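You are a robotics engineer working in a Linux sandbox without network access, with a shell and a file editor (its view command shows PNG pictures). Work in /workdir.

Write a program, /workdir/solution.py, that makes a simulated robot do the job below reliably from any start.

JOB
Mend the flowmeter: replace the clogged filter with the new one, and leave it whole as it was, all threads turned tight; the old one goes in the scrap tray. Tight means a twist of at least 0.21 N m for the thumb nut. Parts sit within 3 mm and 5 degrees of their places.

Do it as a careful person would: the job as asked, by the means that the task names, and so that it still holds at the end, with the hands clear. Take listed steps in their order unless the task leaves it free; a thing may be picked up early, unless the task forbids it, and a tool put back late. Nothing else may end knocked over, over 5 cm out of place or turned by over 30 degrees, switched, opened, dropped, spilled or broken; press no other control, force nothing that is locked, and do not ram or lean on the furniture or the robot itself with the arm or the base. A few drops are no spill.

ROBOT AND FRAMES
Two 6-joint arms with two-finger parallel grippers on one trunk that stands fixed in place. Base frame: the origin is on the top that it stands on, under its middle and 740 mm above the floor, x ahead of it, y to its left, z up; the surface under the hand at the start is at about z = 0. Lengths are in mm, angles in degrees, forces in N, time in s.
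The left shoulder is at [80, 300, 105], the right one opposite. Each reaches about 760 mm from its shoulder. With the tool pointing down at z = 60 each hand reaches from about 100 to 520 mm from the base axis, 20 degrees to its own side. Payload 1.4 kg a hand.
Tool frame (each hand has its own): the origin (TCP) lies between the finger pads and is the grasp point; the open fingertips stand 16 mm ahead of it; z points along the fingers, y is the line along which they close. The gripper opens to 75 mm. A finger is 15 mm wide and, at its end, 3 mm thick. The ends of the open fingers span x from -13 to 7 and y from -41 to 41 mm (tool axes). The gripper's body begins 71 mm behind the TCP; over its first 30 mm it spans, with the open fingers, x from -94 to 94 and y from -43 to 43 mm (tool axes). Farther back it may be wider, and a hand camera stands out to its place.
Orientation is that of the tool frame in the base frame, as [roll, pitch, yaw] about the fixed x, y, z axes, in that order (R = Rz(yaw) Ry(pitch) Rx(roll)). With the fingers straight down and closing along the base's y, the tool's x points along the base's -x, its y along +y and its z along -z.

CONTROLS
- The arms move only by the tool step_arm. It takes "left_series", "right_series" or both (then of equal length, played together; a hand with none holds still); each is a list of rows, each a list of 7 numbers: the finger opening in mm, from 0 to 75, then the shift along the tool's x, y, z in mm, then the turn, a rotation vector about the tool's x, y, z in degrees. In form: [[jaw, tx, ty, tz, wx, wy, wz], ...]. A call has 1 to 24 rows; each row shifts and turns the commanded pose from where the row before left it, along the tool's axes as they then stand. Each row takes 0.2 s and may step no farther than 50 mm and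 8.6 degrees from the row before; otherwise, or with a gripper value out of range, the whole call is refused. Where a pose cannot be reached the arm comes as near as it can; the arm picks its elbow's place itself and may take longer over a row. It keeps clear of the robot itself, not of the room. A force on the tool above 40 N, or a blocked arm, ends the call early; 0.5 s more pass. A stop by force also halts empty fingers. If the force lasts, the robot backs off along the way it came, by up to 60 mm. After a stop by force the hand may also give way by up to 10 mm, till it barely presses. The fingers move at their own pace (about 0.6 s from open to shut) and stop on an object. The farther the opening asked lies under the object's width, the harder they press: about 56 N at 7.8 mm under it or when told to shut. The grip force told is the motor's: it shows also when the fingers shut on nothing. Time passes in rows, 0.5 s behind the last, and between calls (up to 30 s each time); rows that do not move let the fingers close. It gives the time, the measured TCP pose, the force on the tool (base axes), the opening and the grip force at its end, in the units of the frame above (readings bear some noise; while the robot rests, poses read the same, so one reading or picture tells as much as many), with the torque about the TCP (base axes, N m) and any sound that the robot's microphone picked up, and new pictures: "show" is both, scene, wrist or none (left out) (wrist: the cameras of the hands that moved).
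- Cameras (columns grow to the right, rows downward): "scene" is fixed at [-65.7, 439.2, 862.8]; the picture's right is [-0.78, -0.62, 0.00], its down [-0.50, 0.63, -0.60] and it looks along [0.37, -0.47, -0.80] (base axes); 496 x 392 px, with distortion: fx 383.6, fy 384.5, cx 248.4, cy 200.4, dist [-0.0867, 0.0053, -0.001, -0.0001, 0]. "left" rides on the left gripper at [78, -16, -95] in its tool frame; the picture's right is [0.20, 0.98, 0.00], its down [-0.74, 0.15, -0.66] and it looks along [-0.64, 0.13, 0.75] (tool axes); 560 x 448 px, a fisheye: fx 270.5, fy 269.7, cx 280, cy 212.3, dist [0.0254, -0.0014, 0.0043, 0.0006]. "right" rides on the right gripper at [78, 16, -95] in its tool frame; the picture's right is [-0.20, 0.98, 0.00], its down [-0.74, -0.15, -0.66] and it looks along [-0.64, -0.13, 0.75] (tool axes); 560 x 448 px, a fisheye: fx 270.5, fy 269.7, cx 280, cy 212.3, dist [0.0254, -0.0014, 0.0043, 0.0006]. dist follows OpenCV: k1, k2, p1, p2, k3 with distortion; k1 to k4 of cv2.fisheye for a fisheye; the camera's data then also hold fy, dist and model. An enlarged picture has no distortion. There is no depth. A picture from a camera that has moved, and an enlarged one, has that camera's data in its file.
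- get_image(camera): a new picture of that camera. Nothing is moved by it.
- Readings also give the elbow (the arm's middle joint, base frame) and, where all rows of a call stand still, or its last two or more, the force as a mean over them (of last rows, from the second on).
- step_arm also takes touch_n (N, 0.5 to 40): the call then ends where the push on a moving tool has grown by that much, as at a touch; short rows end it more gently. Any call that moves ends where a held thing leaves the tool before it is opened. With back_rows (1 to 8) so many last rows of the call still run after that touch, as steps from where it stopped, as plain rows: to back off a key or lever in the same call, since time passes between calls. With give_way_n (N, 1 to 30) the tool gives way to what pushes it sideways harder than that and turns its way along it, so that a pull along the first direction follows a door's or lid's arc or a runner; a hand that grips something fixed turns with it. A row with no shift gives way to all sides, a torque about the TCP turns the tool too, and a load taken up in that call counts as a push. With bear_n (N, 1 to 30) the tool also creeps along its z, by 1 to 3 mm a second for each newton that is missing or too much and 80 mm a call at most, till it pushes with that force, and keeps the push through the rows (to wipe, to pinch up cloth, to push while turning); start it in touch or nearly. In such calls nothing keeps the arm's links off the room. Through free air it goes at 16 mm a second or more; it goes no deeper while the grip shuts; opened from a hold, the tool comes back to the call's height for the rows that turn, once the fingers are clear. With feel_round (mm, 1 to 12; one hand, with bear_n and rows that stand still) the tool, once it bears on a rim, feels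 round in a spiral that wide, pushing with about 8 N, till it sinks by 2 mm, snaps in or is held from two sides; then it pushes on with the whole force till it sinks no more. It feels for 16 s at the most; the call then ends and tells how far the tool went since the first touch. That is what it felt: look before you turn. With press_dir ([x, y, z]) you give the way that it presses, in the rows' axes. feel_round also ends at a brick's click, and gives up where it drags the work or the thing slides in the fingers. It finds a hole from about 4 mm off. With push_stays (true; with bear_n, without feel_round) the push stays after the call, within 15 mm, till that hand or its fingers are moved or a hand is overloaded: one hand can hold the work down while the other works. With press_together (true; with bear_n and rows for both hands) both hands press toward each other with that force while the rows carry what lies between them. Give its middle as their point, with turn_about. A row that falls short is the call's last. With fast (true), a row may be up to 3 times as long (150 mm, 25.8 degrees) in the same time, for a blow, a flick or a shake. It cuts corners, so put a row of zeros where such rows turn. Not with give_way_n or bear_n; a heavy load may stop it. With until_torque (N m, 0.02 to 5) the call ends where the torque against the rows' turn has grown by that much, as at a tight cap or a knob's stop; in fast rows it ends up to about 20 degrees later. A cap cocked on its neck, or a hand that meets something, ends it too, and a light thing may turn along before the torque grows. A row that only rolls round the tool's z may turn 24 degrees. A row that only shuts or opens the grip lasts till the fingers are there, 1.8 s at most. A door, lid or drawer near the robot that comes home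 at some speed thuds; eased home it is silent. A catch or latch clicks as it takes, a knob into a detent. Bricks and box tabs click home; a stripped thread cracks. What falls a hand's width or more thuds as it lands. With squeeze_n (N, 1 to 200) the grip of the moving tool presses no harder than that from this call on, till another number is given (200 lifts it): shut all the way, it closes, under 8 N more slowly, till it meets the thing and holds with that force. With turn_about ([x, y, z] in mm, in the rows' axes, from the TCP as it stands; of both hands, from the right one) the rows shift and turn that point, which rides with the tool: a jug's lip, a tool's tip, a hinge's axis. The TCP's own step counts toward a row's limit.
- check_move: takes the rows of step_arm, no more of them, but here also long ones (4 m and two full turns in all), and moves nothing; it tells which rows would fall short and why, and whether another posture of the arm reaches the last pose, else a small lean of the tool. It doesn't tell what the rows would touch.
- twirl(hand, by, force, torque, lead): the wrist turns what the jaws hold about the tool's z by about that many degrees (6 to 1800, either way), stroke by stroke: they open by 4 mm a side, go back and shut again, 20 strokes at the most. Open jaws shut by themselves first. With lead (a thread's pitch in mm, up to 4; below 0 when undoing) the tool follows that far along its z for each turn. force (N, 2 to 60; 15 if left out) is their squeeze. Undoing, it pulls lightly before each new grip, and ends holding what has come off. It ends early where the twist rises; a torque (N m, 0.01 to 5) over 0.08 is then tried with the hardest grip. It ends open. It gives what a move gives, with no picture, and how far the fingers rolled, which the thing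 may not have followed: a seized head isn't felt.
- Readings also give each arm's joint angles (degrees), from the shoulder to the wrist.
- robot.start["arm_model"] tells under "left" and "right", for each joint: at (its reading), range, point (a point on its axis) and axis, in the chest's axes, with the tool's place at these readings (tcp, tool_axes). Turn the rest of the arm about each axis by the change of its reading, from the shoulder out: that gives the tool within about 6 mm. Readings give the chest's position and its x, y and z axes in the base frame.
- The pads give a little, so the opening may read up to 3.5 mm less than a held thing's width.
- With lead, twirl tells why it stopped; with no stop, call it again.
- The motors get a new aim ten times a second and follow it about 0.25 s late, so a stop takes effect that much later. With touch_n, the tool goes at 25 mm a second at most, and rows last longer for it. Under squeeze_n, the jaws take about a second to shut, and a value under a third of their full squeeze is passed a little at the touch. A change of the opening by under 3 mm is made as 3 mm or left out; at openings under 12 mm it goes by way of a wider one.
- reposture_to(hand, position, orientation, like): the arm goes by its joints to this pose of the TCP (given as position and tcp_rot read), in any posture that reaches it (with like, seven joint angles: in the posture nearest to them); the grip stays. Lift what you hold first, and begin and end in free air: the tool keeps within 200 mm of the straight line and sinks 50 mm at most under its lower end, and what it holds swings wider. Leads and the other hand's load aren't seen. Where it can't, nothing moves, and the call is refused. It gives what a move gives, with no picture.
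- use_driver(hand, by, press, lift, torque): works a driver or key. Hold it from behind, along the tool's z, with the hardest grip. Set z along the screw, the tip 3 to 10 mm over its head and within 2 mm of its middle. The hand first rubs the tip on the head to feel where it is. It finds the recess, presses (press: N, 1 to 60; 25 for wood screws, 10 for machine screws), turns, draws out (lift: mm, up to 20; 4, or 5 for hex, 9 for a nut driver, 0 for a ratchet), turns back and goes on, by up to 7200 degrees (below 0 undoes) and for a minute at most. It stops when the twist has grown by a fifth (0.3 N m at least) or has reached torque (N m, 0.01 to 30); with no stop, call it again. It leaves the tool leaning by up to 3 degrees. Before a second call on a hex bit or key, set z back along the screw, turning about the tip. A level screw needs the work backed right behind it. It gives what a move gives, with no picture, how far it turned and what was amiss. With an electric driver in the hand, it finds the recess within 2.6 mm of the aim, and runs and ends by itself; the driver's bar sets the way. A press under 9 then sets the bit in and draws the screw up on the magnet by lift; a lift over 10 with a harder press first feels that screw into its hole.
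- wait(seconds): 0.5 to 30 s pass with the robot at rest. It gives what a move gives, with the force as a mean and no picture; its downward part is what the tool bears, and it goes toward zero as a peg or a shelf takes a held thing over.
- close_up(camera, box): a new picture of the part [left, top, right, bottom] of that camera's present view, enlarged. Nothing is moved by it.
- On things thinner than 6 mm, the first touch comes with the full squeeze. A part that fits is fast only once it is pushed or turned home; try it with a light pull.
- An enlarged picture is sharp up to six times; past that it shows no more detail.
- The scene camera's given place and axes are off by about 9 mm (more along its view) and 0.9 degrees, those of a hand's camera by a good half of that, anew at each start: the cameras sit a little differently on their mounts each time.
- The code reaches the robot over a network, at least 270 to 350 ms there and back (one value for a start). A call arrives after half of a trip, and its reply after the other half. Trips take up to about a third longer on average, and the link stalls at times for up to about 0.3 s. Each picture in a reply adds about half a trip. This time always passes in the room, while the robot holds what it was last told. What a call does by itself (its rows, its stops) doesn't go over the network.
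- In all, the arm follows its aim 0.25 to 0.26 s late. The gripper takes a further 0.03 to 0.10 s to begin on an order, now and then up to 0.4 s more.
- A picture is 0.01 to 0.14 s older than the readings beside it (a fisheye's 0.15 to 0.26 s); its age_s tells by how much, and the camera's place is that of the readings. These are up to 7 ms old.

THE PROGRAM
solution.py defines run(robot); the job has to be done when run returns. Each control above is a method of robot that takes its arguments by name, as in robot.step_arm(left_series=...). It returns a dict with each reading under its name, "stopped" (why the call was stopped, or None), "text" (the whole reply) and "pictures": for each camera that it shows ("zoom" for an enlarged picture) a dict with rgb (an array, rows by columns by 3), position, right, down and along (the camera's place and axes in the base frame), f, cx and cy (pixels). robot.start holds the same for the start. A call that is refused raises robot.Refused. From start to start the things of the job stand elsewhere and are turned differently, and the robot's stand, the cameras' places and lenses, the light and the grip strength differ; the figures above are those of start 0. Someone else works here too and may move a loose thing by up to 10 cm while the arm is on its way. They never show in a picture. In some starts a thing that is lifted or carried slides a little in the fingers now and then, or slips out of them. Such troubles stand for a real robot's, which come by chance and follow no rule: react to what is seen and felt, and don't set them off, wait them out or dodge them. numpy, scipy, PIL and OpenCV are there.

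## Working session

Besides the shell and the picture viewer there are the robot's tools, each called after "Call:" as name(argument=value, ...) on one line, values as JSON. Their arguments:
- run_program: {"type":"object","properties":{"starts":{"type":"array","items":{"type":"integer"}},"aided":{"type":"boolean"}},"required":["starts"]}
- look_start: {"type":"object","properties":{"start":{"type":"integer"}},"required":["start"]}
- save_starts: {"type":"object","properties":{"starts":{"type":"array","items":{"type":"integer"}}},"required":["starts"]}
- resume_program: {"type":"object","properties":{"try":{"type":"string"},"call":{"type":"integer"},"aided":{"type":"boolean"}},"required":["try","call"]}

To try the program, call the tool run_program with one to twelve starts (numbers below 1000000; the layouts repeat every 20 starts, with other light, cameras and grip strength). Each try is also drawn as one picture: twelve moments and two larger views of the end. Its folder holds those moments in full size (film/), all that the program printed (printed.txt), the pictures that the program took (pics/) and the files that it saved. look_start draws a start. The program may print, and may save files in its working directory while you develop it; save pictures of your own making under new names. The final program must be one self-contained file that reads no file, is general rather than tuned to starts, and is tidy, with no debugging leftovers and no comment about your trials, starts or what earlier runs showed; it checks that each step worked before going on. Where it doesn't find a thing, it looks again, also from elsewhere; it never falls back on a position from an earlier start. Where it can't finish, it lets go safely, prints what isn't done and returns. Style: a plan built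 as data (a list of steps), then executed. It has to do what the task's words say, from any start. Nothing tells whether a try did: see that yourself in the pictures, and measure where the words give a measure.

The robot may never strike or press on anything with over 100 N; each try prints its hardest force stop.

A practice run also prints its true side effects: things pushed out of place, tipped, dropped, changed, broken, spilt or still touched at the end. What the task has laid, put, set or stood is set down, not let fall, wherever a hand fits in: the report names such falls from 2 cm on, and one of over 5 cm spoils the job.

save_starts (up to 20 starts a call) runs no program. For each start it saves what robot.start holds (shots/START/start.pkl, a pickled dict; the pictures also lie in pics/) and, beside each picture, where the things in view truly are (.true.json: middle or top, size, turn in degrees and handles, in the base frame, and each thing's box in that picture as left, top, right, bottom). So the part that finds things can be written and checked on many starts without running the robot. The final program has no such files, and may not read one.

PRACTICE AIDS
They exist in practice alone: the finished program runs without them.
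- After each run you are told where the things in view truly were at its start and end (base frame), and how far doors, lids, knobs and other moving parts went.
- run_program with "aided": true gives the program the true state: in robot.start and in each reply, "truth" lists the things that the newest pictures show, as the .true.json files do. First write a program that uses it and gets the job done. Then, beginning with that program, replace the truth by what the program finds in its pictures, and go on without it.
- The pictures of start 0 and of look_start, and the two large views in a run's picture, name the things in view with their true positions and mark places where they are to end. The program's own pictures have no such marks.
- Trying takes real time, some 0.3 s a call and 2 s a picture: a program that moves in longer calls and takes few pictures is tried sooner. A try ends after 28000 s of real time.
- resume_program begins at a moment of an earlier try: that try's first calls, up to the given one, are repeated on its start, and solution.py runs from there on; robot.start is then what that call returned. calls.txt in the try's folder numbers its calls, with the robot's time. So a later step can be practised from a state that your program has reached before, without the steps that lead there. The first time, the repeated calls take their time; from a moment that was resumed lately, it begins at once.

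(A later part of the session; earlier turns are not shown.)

```bash
cd /workdir; ls; wc -l src/*.py; cat src/1_geometry.py src/2_vision.py
```

```text
dev
pics
runs
shots
solution.py
src
src_old
start0
view
  162 src/1_geometry.py
  351 src/2_vision.py
   93 src/3_models.py
  225 src/4_hand.py
  284 src/5_place.py
  305 src/6_job.py
   52 src/7_plan.py
 1472 total
"""Replaces the clogged filter of the flowmeter.

Lengths are in mm and angles in degrees, except in twists, whose turns are in radians. Poses are
4 x 4 matrices. The world frame stands on the table under the middle of the meter, with x toward
the outlet. Things are found by fitting the outlines of simple solids to the pictures; the same
fits calibrate each arm against the meter. PLAN, at the end, lists the steps.
"""
from dataclasses import dataclass, field, replace
from functools import cache

import cv2
import numpy as np
from scipy.ndimage import binary_closing, distance_transform_edt, gaussian_filter1d
from scipy.spatial import ConvexHull
from scipy.spatial.transform import Rotation


class Failed(Exception):
    """A step could not be done."""


class OutOfReach(Failed):
    """Neither hand can do what is asked."""


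class Lost(Failed):
    """The held part has left the fingers."""


# ---------------------------------------------------------------- geometry

def turn(vector):
    return cv2.Rodrigues(np.asarray(vector, float))[0]


def rx(angle):
    return turn([np.radians(angle), 0, 0])


def ry(angle):
    return turn([0, np.radians(angle), 0])


def rz(angle):
    return turn([0, 0, np.radians(angle)])


def frame(position=(0, 0, 0), axes=np.eye(3)):
    pose = np.eye(4)
    pose[:3, :3], pose[:3, 3] = axes, position
    return pose


def inverse(pose):
    return frame(-pose[:3, :3].T @ pose[:3, 3], pose[:3, :3].T)


def apply(pose, points):
    return np.asarray(points, float) @ pose[:3, :3].T + pose[:3, 3]


def raised(pose, height):
    return frame([0, 0, height]) @ pose


def twist(vector):
    return frame(vector[:3], turn(vector[3:]))


def untwist(pose):
    return np.r_[pose[:3, 3], Rotation.from_matrix(pose[:3, :3]).as_rotvec()]


def length(vector):
    return np.linalg.norm(vector, axis=-1)


def unit(vector):
    return vector / np.maximum(length(vector), 1e-9)[..., None]


def bearing(vector):
    return np.degrees(np.arctan2(vector[1], vector[0]))


def polar(radius, angle):
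    return radius * rz(angle)[:2, 0]


def wrapped(angle, period=360):
    return (angle + period / 2) % period - period / 2


def lean(pose):
    """The angle between a pose's z axis and the vertical."""
    return np.degrees(np.arccos(np.clip(pose[2, 2], -1, 1)))


def level(pose):
    """The pose stood upright."""
    return frame(pose[:3, 3], rz(bearing(pose[:, 0])))


def spread(mm, degrees):
    """The information matrix of a twist that is known to these standard deviations."""
    return np.diag(np.r_[np.broadcast_to(mm, 3), np.radians(np.broadcast_to(degrees, 3))] ** -2.0)


def line(start, end, step=10):
    """Poses along the straight way from one pose to another, the first left out."""
    shift, swing = end[:3, 3] - start[:3, 3], untwist(inverse(start) @ end)[3:]
    count = int(max(length(shift) / step, np.degrees(length(swing)) / 8)) + 1
    return [frame(start[:3, 3] + shift * s, start[:3, :3] @ turn(swing * s)) for s in np.arange(1, count + 1) / count]


def reach_pose(tips, heading, tilt):
    """The tool with its fingertips at a point, tilted from straight down toward a heading."""
    axes = rz(heading) @ ry(180 - tilt)
    return frame(np.asarray(tips, float) - axes @ FINGERTIPS, axes)


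# ---------------------------------------------------------------- the arms' build

FINGERTIPS = np.array([1.5, 0, 16])
HAND_CAMERA = np.array([78, 0, -95])
FOOT = {"left": np.array([60, 300, 105.0]), "right": np.array([60, -300, 105.0])}
JOINT_LOW = np.array([-148, -88, 25, -88, -88, -118.0])
JOINT_HIGH = np.array([148, 118, 175, 88, 88, 118.0])
UPPER_ARM, FOREARM = 264, np.array([-60, 0, 245])
SHOULDER, WRIST, HAND = 20, 74, np.array([44, 0, 166.3])


def forward(joints):
    """The tool's pose, from the foot of the arm."""
    axes = rz(joints[0])
    position = axes[:, 0] * SHOULDER
    for angle, link in zip(joints[1:4], ([0, 0, UPPER_ARM], FOREARM, [0, 0, WRIST])):
        axes = axes @ ry(angle)
        position = position + axes @ link
    axes = axes @ rx(joints[4]) @ rz(joints[5])
    return frame(position + axes @ HAND, axes)


def backward(pose):
    """The joint angles for a tool pose from the foot of the arm, or None if it is too far."""
    wrist = apply(pose, -HAND)
    swing = bearing(wrist)
    axes = rz(-swing) @ pose[:3, :3]
    yaw = np.degrees(np.arcsin(np.clip(-axes[1, 2], -1, 1)))
    pitch = np.degrees(np.arctan2(axes[0, 2], axes[2, 2])) % 360
    roll = bearing((ry(pitch) @ rx(yaw)).T @ axes[:, 0])
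    x, _, z = rz(-swing) @ wrist - ry(pitch)[:, 2] * WRIST - [SHOULDER, 0, 0]
    forearm = length(FOREARM)
    cosine = (x * x + z * z - UPPER_ARM ** 2 - forearm ** 2) / (2 * UPPER_ARM * forearm)
    if abs(cosine) > 1:
        return None
    bend = np.arccos(cosine)
    shoulder = bearing([z, x]) - bearing([UPPER_ARM + forearm * cosine, forearm * np.sin(bend)])
    elbow = np.degrees(bend) + bearing([FOREARM[2], -FOREARM[0]])
    return np.array([swing, shoulder, elbow, pitch - shoulder - elbow, yaw, roll])


# ---------------------------------------------------------------- pictures and solids

GREEN, BLUE, METAL, BRASS, YELLOW, TEAL, BLACK, RED, DIRT, UNKNOWN = range(10)
PAINTS = np.array([[100, 165, 130], [80, 130, 200], [185, 182, 186], [185, 155, 70], [225, 195, 65],
                   [45, 115, 115], [52, 52, 50], [170, 62, 52], [100, 82, 60], [128, 128, 128]], float)
HUES = np.array([GREEN, BLUE, METAL, YELLOW, YELLOW, TEAL, DIRT, RED, DIRT, UNKNOWN])  # what each paint passes for
DARK = (BLACK, DIRT)
SHADED = 16  # added to the paint of a wall that is darker than the top beside it


def tint(rgb):
    """Red and blue against green, and brightness, on a log scale."""
    log = np.log(rgb + 14.0)
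    return np.stack([log[..., 0] - log[..., 1], log[..., 2] - log[..., 1], log.mean(-1)], -1)


class Picture:
    def __init__(self, data):
        self.rgb = np.asarray(data["rgb"], np.float32)
        self.size = np.array(self.rgb.shape[1::-1])
        self.focal = np.array([data["f"], data.get("fy", data["f"])])
        self.middle = np.array([data["cx"], data["cy"]]) - 0.5
        self.fisheye = data.get("model") == "fisheye"
        self.dist = np.asarray(data.get("dist", np.zeros(5)), float)
        u, _, v = np.linalg.svd(np.array([data["right"], data["down"], data["along"]]).T)
        self.pose = frame(data["position"], u @ v)

    def project(self, points):
        """The pixels of points in the camera's frame."""
        k = self.dist
        if self.fisheye:
            radius = np.maximum(length(points[..., :2]), 1e-9)
            angle = np.arctan2(radius, points[..., 2])
            bent = angle * np.polyval(np.r_[k[3::-1], 1], np.minimum(angle ** 2, 2))
            plane = points[..., :2] * (bent / radius)[..., None]
        else:
            plane = points[..., :2] / np.maximum(points[..., 2:], 1e-3)
            square = np.minimum((plane ** 2).sum(-1, keepdims=True), 2)
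            skew = k[[3, 2]]
            plane = plane * (np.polyval([k[4], k[1], k[0], 1], square) + 2 * (plane @ skew)[..., None]) + square * skew
        return plane * self.focal + self.middle

    def rays(self, pixels):
        """The directions of pixels in the camera's frame."""
        guess = (np.asarray(pixels, float) - self.middle) / self.focal
        for _ in range(6):
            angle = np.maximum(length(guess), 1e-9)[..., None]
            sides = [guess * np.sin(angle) / angle, np.cos(angle)] if self.fisheye else [guess, np.ones_like(angle)]
            rays = np.concatenate(sides, -1)
            guess = guess + 0.9 * np.clip((pixels - self.project(rays)) / self.focal, -0.3, 0.3)
        return unit(rays)

    def shows(self, pixels, border=3):
        inside = ((pixels > border) & (pixels < self.size - 1 - border)).all(-1)
        return inside & (length((pixels - self.middle) / self.focal) < 1.04) if self.fisheye else inside

    def colours(self, pixels):
        """The colours at a two-dimensional array of pixels."""
        return cv2.remap(self.rgb, pixels.astype(np.float32), None, cv2.INTER_LINEAR, borderMode=cv2.BORDER_REPLICATE)

    def hues(self, points):
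        """The hue that shows at each of a two-dimensional array of points in the camera's frame."""
        pixels = self.project(points)
        red, blue, light = np.moveaxis(tint(self.colours(pixels)), -1, 0)
        hue, colour, bright = np.degrees(np.arctan2(blue, red)) % 360, np.hypot(red, blue), light > 4.3
        grey = colour < np.where(bright, 0.14, 0.22)
        rules = [(~self.shows(pixels) | (points[..., 2] < 0.3 * length(points)), UNKNOWN),
                 (grey & bright, METAL), (grey, DIRT), ((hue < 20) | (hue > 328), RED), (hue < 95, UNKNOWN),
                 (hue < 165, BLUE), ((hue < 192) & (colour > 0.5), TEAL), (hue < 250, GREEN),
                 ((hue < 296) & bright & (colour > 0.3), YELLOW)]
        return np.select(*zip(*rules), DIRT)


@dataclass
class Round:
    """An upright cylinder."""
    radius: float
    bottom: float
    top: float
    paint: int
    at: np.ndarray = field(default_factory=lambda: np.zeros(2))
    edges: bool = True
    shaded: bool = False

    @property
    def corners(self):
        return np.array([[*(self.at + polar(radius, angle)), z] for radius in (self.radius / 3, self.radius)
                         for angle in range(0, 360, 30) for z in (self.bottom, self.top)])

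    def moved(self, pose):
        x, y, z = apply(pose, [*self.at, 0])
        return replace(self, at=np.array([x, y]), bottom=self.bottom + z, top=self.top + z)

    def distance(self, points):
        beyond = np.stack([length(points[..., :2] - self.at) - self.radius, points[..., 2] - self.top])
        return np.where((beyond > 0).all(0), np.hypot(*beyond), beyond.max(0))

    def hit(self, eye, rays):
        """How far each ray goes to the surface, and whether it meets a wall there."""
        off = eye[:2] - self.at
        a, b = (rays[:, :2] ** 2).sum(1) + 1e-12, rays[:, :2] @ off
        square = b * b - a * (off @ off - self.radius ** 2)
        root = np.sqrt(np.maximum(square, 0))
        ends = (np.array([[self.bottom], [self.top]]) - eye[2]) / np.where(abs(rays[:, 2]) < 1e-9, 1e-9, rays[:, 2])
        wall, cap = (-b - root) / a, ends.min(0)
        enter, leave = np.maximum(wall, cap), np.minimum((root - b) / a, ends.max(0))
        return np.where((square > 0) & (enter < leave) & (enter > 0), enter, np.inf), wall > cap

    def outline(self, eye, spacing):
        """Points on the edges that face the eye, each with the edge's direction."""
        angles = np.linspace(0, 2 * np.pi, int(np.clip(2 * np.pi * self.radius / spacing, 12, 240)), endpoint=False)
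        out = np.c_[np.cos(angles), np.sin(angles)]
        off, rows = eye[:2] - self.at, []
        for z, open_end in ((self.bottom, eye[2] < self.bottom), (self.top, eye[2] > self.top)):
            rim = np.c_[self.at + self.radius * out, np.full(len(out), z), -out[:, 1], out[:, 0], 0 * angles]
            rows.extend(rim[(out @ off > self.radius) | open_end])
        if length(off) > self.radius:
            side = np.degrees(np.arccos(self.radius / length(off)))
            for angle in (bearing(off) - side, bearing(off) + side):
                foot = self.at + polar(self.radius, angle)
                rows.extend([*foot, z, 0, 0, 1] for z in np.arange(self.bottom + spacing / 2, self.top, spacing))
        return np.reshape(rows, (-1, 6))


class Block:
    """The convex hull of some corners."""

    def __init__(self, corners, paint, edges=True, shaded=False):
        self.corners, self.paint, self.edges, self.shaded = np.array(corners, float), paint, edges, shaded
        hull = ConvexHull(self.corners)
        self.faces, self.walls = hull.equations, hull.equations[:, 2] < 0.9
        self.links = np.array([(i, j, *np.delete(hull.simplices[i], k))
                               for i, around in enumerate(hull.neighbors) for k, j in enumerate(around) if i < j])

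    def moved(self, pose):
        return Block(apply(pose, self.corners), self.paint, self.edges, self.shaded)

    def distance(self, points):
        return (points @ self.faces[:, :3].T + self.faces[:, 3]).max(-1)

    def hit(self, eye, rays):
        slope = rays @ self.faces[:, :3].T
        depth = -(self.faces @ np.r_[eye, 1]) / np.where(abs(slope) < 1e-9, 1e-9, slope)
        entries = np.where(slope <= -1e-9, depth, -np.inf)
        enter, leave = entries.max(1), np.where(slope > -1e-9, depth, np.inf).min(1)
        return np.where((enter < leave) & (enter > 0), enter, np.inf), self.walls[entries.argmax(1)]

    def outline(self, eye, spacing):
        facing, rows = (self.faces @ np.r_[eye, 1] > 0) * (1 + (self.walls & self.shaded)), []
        for _, _, i, j in self.links[facing[self.links[:, 0]] != facing[self.links[:, 1]]]:
            edge = self.corners[j] - self.corners[i]
            steps = np.arange(spacing / 2, length(edge), spacing)
            rows.extend(np.c_[self.corners[i] + np.outer(steps, unit(edge)), np.tile(unit(edge), (len(steps), 1))])
        return np.reshape(rows, (-1, 6))


def cast(bodies, rays):
    """The depth and the paint that each ray meets among (solids, pose in the camera) pairs."""
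    depth, paint = np.full(len(rays), np.inf), np.full(len(rays), GREEN)
    for solids, pose in bodies:
        eye, local = inverse(pose)[:3, 3], rays @ pose[:3, :3]
        for solid in solids:
            reach, wall = solid.hit(eye, local)
            nearer = reach < depth
            depth[nearer], paint[nearer] = reach[nearer], solid.paint + SHADED * (wall[nearer] & solid.shaded)
    return depth, paint


# ---------------------------------------------------------------- fitting outlines

class Outline:
    """The places where a body at a pose should show a change of colour in a picture."""

    def __init__(self, picture, solids, pose, others):
        eye = inverse(pose)[:3, 3]
        spacing = 5 * max(length(eye), 60) / picture.focal[0]
        edges = [(solid.outline(eye, spacing), solid.paint) for solid in solids if solid.edges]
        rows = np.vstack([np.c_[edge, np.full(len(edge), paint)] for edge, paint in edges])
        seen = apply(pose, rows[:, :3])
        rows = rows[picture.shows(picture.project(seen), 5) & (seen[:, 2] > 5)]
        points, own = rows[:, :3], rows[:, 6]
        pixels = picture.project(apply(pose, points))
        along = unit(picture.project(apply(pose, points + 0.05 * rows[:, 3:6])) - pixels)
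        normals = along[:, ::-1] * [-1, 1]
        probes = pixels + np.array([-2.5, -0.4, 0, 0.4, 2.5])[:, None, None] * normals
        depth, paint = (a.reshape(5, -1) for a in cast([(solids, pose)] + others, picture.rays(probes.reshape(-1, 2))))
        keep = (depth[2] > length(apply(pose, points)) - 2.5) & (paint != UNKNOWN).all(0) & (paint[1] != paint[3])
        keep &= (paint[[1, 3]] % SHADED == own).any(0)
        for far, near, other in (paint[[0, 1, 3]], paint[[4, 3, 1]]):
            keep &= (far == near) | ((near == other + SHADED) & (far == BLUE))
        self.picture, self.pose = picture, pose
        self.points, self.pixels, self.normals = points[keep], pixels[keep], normals[keep]
        self.before, self.after = paint[1][keep], paint[3][keep]

    def scan(self, reach):
        """Across each edge: the offsets, the colours there, and how well their change fits."""
        offsets = np.arange(-reach - 4, reach + 4.01, 0.5)
        pixels = self.pixels[:, None] + offsets[:, None] * self.normals[:, None]
        along = (self.normals[:, ::-1] * [1, -1])[:, None]
        colours = np.mean([self.picture.colours(pixels + k * along) for k in (-1.5, -0.5, 0.5, 1.5)], 0)
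        before, after = self.before % SHADED, self.after % SHADED
        wanted = tint(PAINTS[after]) - tint(PAINTS[before])
        wanted[:, 2] *= np.isin(before, DARK) | np.isin(after, DARK)
        wanted[:, 2] += 0.45 * (before == after) * np.sign(self.before - self.after)
        change = 7.5 * gaussian_filter1d(tint(colours), 2.4, axis=1, order=1, mode="nearest")
        match = (change * wanted[:, None]).sum(-1) / (wanted ** 2).sum(-1)[:, None]
        stray = length((change - match[..., None] * wanted[:, None])[..., :2]) / length(wanted)[:, None]
        score = np.clip(match - 0.3 * stray, -0.15, 1) + 0.5 * np.tanh(length(change) / 0.3)
        return offsets, colours, score * self.picture.shows(pixels, 1)

    def errors(self, reach):
        """How many pixels off each edge is seen, and whether it is seen at all."""
        offsets, colours, score = self.scan(reach)
        score = score * ((score >= np.roll(score, 1, 1)) & (score >= np.roll(score, -1, 1)) & (abs(offsets) <= reach))
        best = np.argmax(score * np.exp(-(offsets / reach) ** 2), 1)
        rows = np.arange(len(best))
        window = colours[rows[:, None], np.clip(best[:, None] + np.arange(-6, 7), 0, len(offsets) - 1)]
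        first = window[:, :3].mean(1, keepdims=True)
        step = window[:, -3:].mean(1, keepdims=True) - first
        level = ((window - first) * step).sum(-1) / ((step ** 2).sum(-1) + 1e-6)
        return offsets[best] + 0.5 * (0.5 - np.clip(level[:, 2:-2], -0.2, 1.2)).sum(1), score[rows, best] > 0.25

    def best_shift(self, reach):
        """The shift in the picture that puts most of the outline on fitting edges."""
        offsets, _, score = self.scan(reach * 1.3)
        score = gaussian_filter1d(np.clip(score - 0.2, 0, 0.9), 2 + reach / 6, axis=1)
        shifts = np.mgrid[-reach:reach:41j, -reach:reach:41j].reshape(2, -1).T
        shifts = shifts[length(shifts) <= reach]
        index = np.round((shifts @ self.normals.T - offsets[0]) * 2).astype(int)
        votes = score[np.arange(len(score)), index].sum(1)
        return shifts[np.argmax(votes * (1 - 0.25 * (length(shifts) / reach) ** 2))]

    def slopes(self):
        """How each edge moves across itself with a twist of the body."""
        steps = np.diag([1e-2] * 3 + [1e-4] * 3)
        moved = [self.picture.project(apply(self.pose @ twist(step), self.points)) for step in steps]
        return ((np.array(moved) - self.pixels) * self.normals).sum(-1).T / steps.diagonal()


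@dataclass
class Fit:
    pose: np.ndarray
    information: np.ndarray = None
    share: float = 0.0  # of the outline that lies on edges of the picture
    count: int = 0

    @property
    def merit(self):
        return self.share * self.count


def fit(picture, solids, guess, others, known, search):
    """Fits a body's pose in the camera, starting from a guess that is up to `search` pixels off."""
    def refined(pose, reaches):
        for reach in reaches:
            outline = Outline(picture, solids, pose, others)
            if len(outline.points) < 12:
                return Fit(guess)
            (errors, seen), slopes = outline.errors(reach), outline.slopes()
            so_far, step = untwist(inverse(guess) @ pose), np.zeros(6)
            for width in reach / np.array([2, 3, 4, 4]):
                weights = seen / (1 + ((errors - slopes @ step) / width) ** 2) ** 2 / (1.2 if reach > 3 else 0.8) ** 2
                information = slopes.T @ (slopes * weights[:, None])
                step = np.linalg.solve(information + known, slopes.T @ (weights * errors) - known @ so_far)
            pose = pose @ twist(step)
        good = seen & (abs(errors - slopes @ step) < np.sqrt(max(picture.focal[0] / 270, 1)))
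        return Fit(pose, information, good.mean(), good.sum())

    starts, first = [guess], Outline(picture, solids, guess, others)
    if len(first.points) >= 12 and search > 6:
        middle = first.pixels.mean(0)
        rays = picture.rays(np.array([middle, middle + first.best_shift(search)]))
        starts.append(frame(axes=turn(np.cross(*rays))) @ guess)
    reaches = [reach for reach in (12, 8) if reach < 0.6 * search] + [5, 4, 3, 2.5]
    return max((refined(start, reaches) for start in starts), key=lambda found: found.merit)


# ---------------------------------------------------------------- searching the table

CELL = 5
GRID = np.mgrid[-650:651:CELL, -650:651:CELL].transpose(1, 2, 0).astype(float)
TABLE = np.pad(GRID, ((0, 0), (0, 0), (0, 1)))


def from_above(solids, places=GRID):
    """The height and the paint of what is uppermost at each place."""
    eye = 1e5
    rays = unit(np.c_[places.reshape(-1, 2), np.full(places.size // 2, -eye)])
    depth, paint = cast([(solids, frame([0, 0, -eye]))], rays)
    return np.maximum(eye + depth * rays[:, 2], 0).reshape(places.shape[:-1]), (paint % SHADED).reshape(places.shape[:-1])


def likely_poses(picture, view, solids, yaws, ground=(), allowed=True):
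    """The poses, best first, at which a standing body would show its colours amid those of the ground."""
    @cache
    def hues(height):
        return picture.hues(apply(view, np.dstack([GRID, floor + height])))

    def count(mask, seen):
        return cv2.filter2D(np.float32(seen), -1, np.float32(mask), borderType=cv2.BORDER_CONSTANT)

    floor, backdrop = from_above(ground)
    reach = int(max(length(solid.corners[:, :2]).max() for solid in solids) / CELL) + 5
    middle, scores = slice(len(GRID) // 2 - reach, len(GRID) // 2 + reach + 1), []
    for yaw in yaws:
        height, paint = from_above([solid.moved(frame(axes=rz(yaw))) for solid in solids], GRID[middle, middle])
        height = np.round(height / 12) * 12
        around = cv2.dilate(np.uint8(paint != GREEN), np.ones((7, 7))) & (paint == GREEN)
        score = count(around, (hues(0) == HUES[backdrop]) | (hues(height.max()) == HUES[backdrop])) / around.sum()
        for own in set(paint.ravel()) - {GREEN, UNKNOWN}:
            mask = paint == own
            score *= sum(count(mask & (height == z), hues(z) == HUES[own]) for z in set(height[mask])) / mask.sum()
        scores.append(score * allowed)
    best, poses = np.max(scores, 0), []
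    while best.max() > max(0.08, np.max(scores) / 3) and len(poses) < 3:
        cell = np.unravel_index(best.argmax(), best.shape)
        poses.append(frame([*GRID[cell], floor[cell]], rz(yaws[np.argmax([score[cell] for score in scores])])))
        best[length(GRID - GRID[cell]) < reach * CELL] = 0
    return poses


class Camera:
    """A camera that stands still."""

    def __init__(self, robot, name):
        self.robot, self.name = robot, name
        self.lens = Picture(robot.start["pictures"][name])
        self.mount = inverse(self.lens.pose)

    @property
    def view(self):
        """The world in the camera's frame."""
        return self.mount

    def riders(self, *but):
        """The bodies that move with the camera."""
        return []

    def picture(self, around=None, radius=0):
        """The whole view, or a close-up of a ball round a point of the world."""
        if around is None:
            return Picture(self.robot.get_image(camera=self.name)["pictures"][self.name])
        point = apply(self.view, around)
        half = np.clip(radius * self.lens.focal[0] / length(point), 30, 170)
        middle = np.clip(self.lens.project(point), half, self.lens.size - half)
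        return self.close_up([*(middle - half), *(middle + half)])

    def close_up(self, corners):
        return Picture(self.robot.close_up(camera=self.name, box=[int(v) for v in corners])["pictures"]["zoom"])
```

```bash
cd /workdir; cat src/3_models.py src/4_hand.py
```

```text
# ---------------------------------------------------------------- shapes of things

def box(xs, ys, zs):
    return [(x, y, z) for x in xs for y in ys for z in zs]


# Cross-sections of a finger from tip to root, with y counted from the face of its pad.
FINGER = np.array([[(7, 0, 16), (7, 2.72, 16), (-5.6, 2.45, 16), (-5.6, 0, 16)],
                   [(7.1, 0, -11.2), (7.1, 7.5, -11.2), (-28.8, 4.5, -11.2), (-28.8, 0.75, -11.2)],
                   [(7.3, 3, -54), (7.3, 25.1, -54), (-65.2, 15, -54), (-65.2, 1.9, -54)]])


def hand_solids(gap):
    fingers = [Block((FINGER[k:k + 2].reshape(-1, 3) + [0, gap / 2 + 0.16, 0]) * [1, side, 1], BLACK)
               for side in (-1, 1) for k in (0, 1)]
    return fingers + [Block(box((-94, 10), (-75, 75), (-52, -95)), UNKNOWN, edges=False)]


def hand_points(gap):
    """Points on the fingers, the gripper's body and its camera, for checking clearance."""
    sections = np.vstack([np.linspace(FINGER[0], FINGER[1], 7), np.linspace(FINGER[1], FINGER[2], 8)[1:]])
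    finger = np.linspace(sections, np.roll(sections, 1, 1), 4, endpoint=False).reshape(-1, 3) + [0, gap / 2, 0]
    body = box(np.linspace(-94, 10, 8), np.linspace(-43, 43, 7), [-71])
    camera = box(np.linspace(10, 70, 4), (-20, 0, 20), [-90]) + box((62, 78, 94), (-32, -11, 11, 32), (-80, -110))
    return np.vstack([finger, finger * [1, -1, 1], body, camera])


STUD_ANGLES = (0, 120, 240)
STUDS = [polar(68, angle) for angle in STUD_ANGLES]
DISC_TOP, LUG_TOP, STUD_TOP = 56, 62, 84.5
PITCH, THREAD_TOP = 1.25, 70
BODY = [Block([(sx * x, sy * y, z) for sx in (-1, 1) for sy in (-1, 1)
               for x, y, z in ((90.6, 90.6, 0), (95, 90.6, 4.4), (90.6, 95, 4.4),
                               (95, 90.6, 45.6), (90.6, 95, 45.6), (90.6, 90.6, 50))], BLUE),
        Round(89.85, 50, DISC_TOP, METAL, shaded=True),
        Block(box((-18, 18), (-122, 122), (0, 5)), UNKNOWN, edges=False),
        Block(box((90, 130), (-18, 18), (6, 44)), UNKNOWN, edges=False),
        Block(box((-95.5, -90), (-80, 80), (11, 36)), UNKNOWN, edges=False)]
BODY += [Round(4, DISC_TOP, STUD_TOP, UNKNOWN, stud, edges=False) for stud in STUDS]
NUT = [Round(14, 5, 15.8, BRASS), Round(9, 0, 5, BRASS)]
NOZZLE = [Round(29, 0, 74, METAL, shaded=True)] + [Round(14, 0, 6, METAL, stud, shaded=True) for stud in STUDS]
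NOZZLE += [Block(box((25, 60), (-11.2, 11.2), (0, 6)), METAL, shaded=True).moved(frame(axes=rz(angle)))
           for angle in STUD_ANGLES]
STRAIGHTENER = [Round(24, 4, 34, TEAL, shaded=True), Round(20.3, 30, 34.02, METAL)]
NEW_FILTER = [Round(24, 0.6, 27.2, YELLOW, shaded=True)]
OLD_FILTER = [Round(24, 22, 27.2, DIRT, shaded=True), Round(23.5, 0.6, 22, BLACK)]
TRAY_FLOOR = 4
TRAY = [Block(box((-79, 79), (-64, 64), (0, TRAY_FLOOR)), RED)]
TRAY += [Block(np.array(wall) * [side, side, 1], RED) for side in (-1, 1)
         for wall in (box((71, 79), (-64, 64), (0, 40)), box((-79, 79), (56, 64), (0, 40)))]
POSTS = [Round(42, 0, 150, UNKNOWN, foot[:2], edges=False) for foot in FOOT.values()]
POSTS += [Round(55, 0, 700, UNKNOWN, edges=False)]


@dataclass(eq=False)
class Part:
    """A thing on the table. Its frame lies under its middle; its first solid is the one to grip."""
    name: str
    solids: list
    pose: np.ndarray = None
    fixed: bool = False  # it sits fast in its place in the meter
    period: float = 0  # of its symmetry, if it is not round
    seat: tuple = None  # where it comes to rest when it is let down into the meter
    bay: np.ndarray = None  # the pose in which it waits while the meter is open
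    entry: float = 0  # the height over its seat from which it is guided
    keep_yaw: bool = False
    grip_height: float = 0  # of the fingertips
    squeeze: float = 20

    def __post_init__(self):
        self.points = np.vstack([solid.corners for solid in self.solids])
        self.height, self.radius = self.points[:, 2].max(), length(self.points[:, :2]).max()

    @property
    def width(self):
        return 2 * self.solids[0].radius

    @property
    def over_seat(self):
        return length(self.pose[:2, 3] - self.seat[:2]) < 6

    def placed(self):
        return [solid.moved(self.pose) for solid in self.solids]

    def is_at(self, place, within=2.5):
        return length(self.pose[:2, 3] - place[:2]) < within and abs(self.pose[2, 3] - place[2]) < within


def clearance(points, solids):
    """The least distance of points (of each set of them, if there are several) from solids and the table."""
    return np.min([points[..., 2]] + [solid.distance(points) for solid in solids], 0).min(-1)


# ---------------------------------------------------------------- one arm

EASINGS = sorted(((angle, yaw) for angle in range(-40, 62, 2) for yaw in (0, -4, 4, -10, 10, -20, 20, -40, 40)),
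                 key=lambda easing: abs(easing[0]) + 2 * abs(easing[1]))
SLIPPED = "left the tool"  # how the robot words a stop for a slip


class Hand(Camera):
    """Moves one arm in the world frame and keeps learning how far its readings are off.

    The errors are the zero of each joint (6), a twist of the tool (6), a twist of the foot (6)
    and the sag of three links. A Kalman filter updates them from each look at the meter.
    """

    def __init__(self, robot, side):
        super().__init__(robot, side)
        self.side, self.reply = side, robot.start
        self.anchor = frame(FOOT[side])
        self.errors = np.zeros(21)
        self.errors[[6, 8]] = -1.5
        self.doubt = np.diag(np.r_[np.radians([1, 1, 1.2, 3, 3, 2]), 1.2, 1, 1.5, np.radians([0.3, 0.3, 0.6]),
                                   18, 18, 8, np.radians([0.8, 0.8, 2.5, 0.3, 0.3, 0.3])] ** 2)
        self.mount = self.mount @ self.reading  # the tool in the camera's frame
        self.command = self.angles
        self.lag = np.zeros(6)  # of the joints behind their command
        self.jaw = 75
        self.held, self.hold, self.origin = None, None, None  # a part, its pose in the tool, and where it was taken
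        self.calibrated = False

    def sense(self, name):
        return self.reply[f"{self.side}_{name}"]

    @property
    def reading(self):
        return frame(self.sense("position"), Rotation.from_euler("xyz", self.sense("tcp_rot"), True).as_matrix())

    @property
    def angles(self):
        return backward(frame(-FOOT[self.side]) @ self.reading)

    @property
    def pose(self):
        return self.model(self.angles)

    @property
    def aim(self):
        """The pose that the tool would come to if nothing held it back."""
        return self.model(self.command - self.lag)

    @property
    def foot(self):
        return self.anchor @ twist(self.errors[12:18])

    @staticmethod
    def offsets(angles, errors):
        sag = errors[18:] * np.sin(np.radians(np.cumsum(angles[1:4])))
        return np.degrees(errors[:6] + np.r_[0, sag, 0, 0])

    def model(self, angles, errors=None):
        errors = self.errors if errors is None else errors
        return self.anchor @ twist(errors[12:18]) @ forward(angles + self.offsets(angles, errors)) @ twist(errors[6:12])

    def solve(self, pose):
        """The joint readings at which the tool truly has a pose."""
        angles = backward(inverse(self.foot) @ pose @ inverse(twist(self.errors[6:12])))
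        return None if angles is None else angles - self.offsets(angles - np.degrees(self.errors[:6]), self.errors)

    def margin(self, pose):
        """How far a pose is from the joints' limits and from bringing the camera onto the arm."""
        angles = self.solve(pose)
        if angles is None:
            return -99
        camera = rz(-angles[0]) @ apply(forward(angles), HAND_CAMERA)
        upper_arm = ry(-angles[1]) @ (camera - [SHOULDER, 0, 0])
        gaps = np.array([length(camera - [0, 0, min(camera[2], -30)]) - 110,
                         length(upper_arm - [0, 0, np.clip(upper_arm[2], 0, UPPER_ARM)]) - 68])
        return min(*(angles - JOINT_LOW), *(JOINT_HIGH - angles), *(gaps / 3))

    def heading_to(self, point):
        return bearing(np.asarray(point)[:2] - self.foot[:2, 3])

    def eased(self, pose):
        """The pose, leaned and turned about the fingertips no more than the arm needs to reach it."""
        tips = apply(pose, FINGERTIPS)
        axis = np.r_[polar(1, self.heading_to(tips) - 90), 0]
        for angle, yaw in EASINGS:
            leaned = frame(tips, turn(axis * np.radians(angle)) @ rz(yaw)) @ frame(-tips) @ pose
            if self.margin(leaned) > 2:
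                return leaned
        raise Failed(f"a pose is out of the {self.side} arm's reach")

    def way(self, start, end):
        """Poses from one to another: the wrist turns evenly, the fingertips go straight but keep off the foot."""
        foot, ends = self.foot, [self.solve(pose) for pose in (start, end)]
        tips = [apply(inverse(foot) @ pose, FINGERTIPS) for pose in (start, end)]
        first, last = (np.array([length(tip[:2]), bearing(tip), tip[2]]) for tip in tips)
        half, poses = np.radians(last[1] - first[1]) / 2, []
        for s in np.linspace(0, 1, int(abs(ends[1] - ends[0]).max() / 2.5) + 2):
            radius, heading, height = first + s * (last - first)
            radius = max(radius * np.cos(half) / max(np.cos((2 * s - 1) * half), 1e-3), min(radius, 240))
            even = inverse(foot) @ self.model(ends[0] + s * (ends[1] - ends[0]))
            tip = apply(even, FINGERTIPS)
            pose = frame([*polar(radius, heading), height], rz(heading - bearing(tip))) @ frame(-tip) @ even
            poses.append(self.eased(foot @ pose))
        return poses

    # -- motion

    def series(self, steps):
        """The robot's rows for (jaw, joint readings) steps."""
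        way = [forward(joints) for joints in (self.command, *(angles + self.lag for _, angles in steps))]
        moves = [untwist(inverse(a) @ b) for a, b in zip(way, way[1:])]
        rows = [np.r_[jaw, move[:3], np.degrees(move[3:])].round(4).tolist() for (jaw, _), move in zip(steps, moves)]
        return {f"{self.side}_series": rows}

    def allows(self, pose):
        """Asks the robot whether its own body leaves room for a pose."""
        angles = self.solve(pose)
        if angles is None:
            return False
        steps = [(self.jaw, between) for between in np.linspace(self.command - self.lag, angles, 25)[1:]]
        return "fall short" not in self.robot.check_move(**self.series(steps))["text"]

    def play(self, steps, learn=0.0, **options):
        """Runs (jaw, joint readings) steps. Returns why they were stopped, if they were."""
        for first in range(0, len(steps), 24):
            self.reply = self.robot.step_arm(**self.series(steps[first:first + 24]), **options)
            self.jaw, angles = steps[first:first + 24][-1]
            self.command = angles + self.lag
            if self.reply["stopped"] or "out of reach" in self.reply["text"]:
                self.command, self.lag = self.angles, np.zeros(6)
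                return self.reply["stopped"] or "out of reach"
        self.lag = self.lag + learn * (self.command - self.angles - self.lag)
        return None

    def rows(self, poses, jaw, step=30, swing=7.5, start=None):
        """Steps through some poses, none longer than `step` mm and `swing` degrees."""
        steps, last = [], self.command - self.lag if start is None else start
        for pose in poses:
            angles = self.solve(pose)
            if angles is None:
                raise Failed(f"a pose is out of the {self.side} arm's reach")
            way = [forward(between) for between in np.linspace(last, angles, 7)]
            pieces = np.array([untwist(inverse(a) @ b) for a, b in zip(way, way[1:])])
            count = int(6 * max(length(pieces[:, :3]).max() / step, np.degrees(length(pieces[:, 3:]).max()) / swing)) + 1
            steps += [(jaw, between) for between in np.linspace(last, angles, count + 1)[1:]]
            last = angles
        return steps

    def run(self, steps, learn=0.0, **options):
        stopped = self.play(steps, learn, **options)
        if self.held and (SLIPPED in str(stopped) or self.sense("finger_gap") < self.held.width - 6):
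            raise Lost(f"the {self.held.name} slipped from the fingers")
        if stopped:
            raise Failed(f"the {self.side} arm was stopped: {stopped}")

    def move(self, poses, step=30, learn=0.5):
        self.run(self.rows(poses, self.jaw, step), learn)

    def slide(self, pose, step=10, learn=0.0):
        self.move(line(self.aim, pose, step), step + 1, learn)

    def rise(self, height):
        self.move([self.eased(pose) for pose in line(self.aim, raised(self.aim, height), 15)], learn=0.7)

    def ease_down(self, pose):
        """Comes down onto a pose in short steps, learning on the way how friction holds the joints back."""
        for height in (7, 3.5, 0):
            self.slide(raised(pose, height), learn=0.7)
        for _ in range(3):
            if length(self.pose[:2, 3] - pose[:2, 3]) > 0.8 or abs(self.pose[2, 3] - pose[2, 3]) > 1.5:
                self.slide(pose, learn=0.6)

    def grip(self, jaw, squeeze=200):
        self.run([(jaw, self.command - self.lag)], squeeze_n=squeeze)

    def synchronise(self):
        """Gives the arm an absolute command, so that later rows start from a known one."""
        pose = frame(FOOT[self.side]) @ forward(self.command)
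        self.reply = self.robot.reposture_to(
            hand=self.side, position=pose[:3, 3].tolist(), like=self.sense("joint angles"),
            orientation=Rotation.from_matrix(pose[:3, :3]).as_euler("xyz", True).tolist())
        self.lag = self.command - self.angles

    # -- its camera

    @property
    def view(self):
        return self.mount @ inverse(self.pose)

    def riders(self, *but):
        load = [(self.held.solids, self.mount @ self.hold)] if self.held and self.held not in but else []
        return [(hand_solids(self.sense("finger_gap")), self.mount)] + load

    def calibrate_mount(self):
        """Finds the camera's true place on the gripper from the outline of the open fingers."""
        picture = self.close_up([130, 110, 430, 370])
        fingers = hand_solids(self.sense("finger_gap"))
        rough = fit(picture, fingers, self.mount, [], spread(6, 3), 45)
        found = Fit(frame(rough.pose[:3, 3], self.mount[:3, :3]))
        for search in (12, 4):
            found = fit(picture, fingers, found.pose, [], spread(6, 0.3), search)
        if found.share > 0.6:
            self.mount = found.pose
        return found.share > 0.6

    def slopes(self, errors):
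        """How the world, as the camera sees it, twists with each error."""
        angles = self.angles
        back = inverse(self.model(angles, errors))
        return np.stack([untwist(self.model(angles, errors + d) @ back) / -1e-5 for d in np.eye(21) * 1e-5], 1)

    def correct(self, found):
        """Takes in a fit of the meter."""
        trust = np.linalg.inv(np.linalg.inv(found.information / 4 + spread(100, 30)) + np.linalg.inv(spread(0.15, 0.05)))
        self.doubt[6:12, 6:12] += np.linalg.inv(spread(0.2, 0.04))
        known, errors = np.linalg.inv(self.doubt), self.errors.copy()
        for _ in range(3):
            slopes = self.slopes(errors)
            off = untwist(self.model(self.angles, errors) @ inverse(self.mount) @ found.pose)
            self.doubt = np.linalg.inv(slopes.T @ trust @ slopes + known)
            errors += self.doubt @ (slopes.T @ trust @ off - known @ (errors - self.errors))
        self.errors = errors
```

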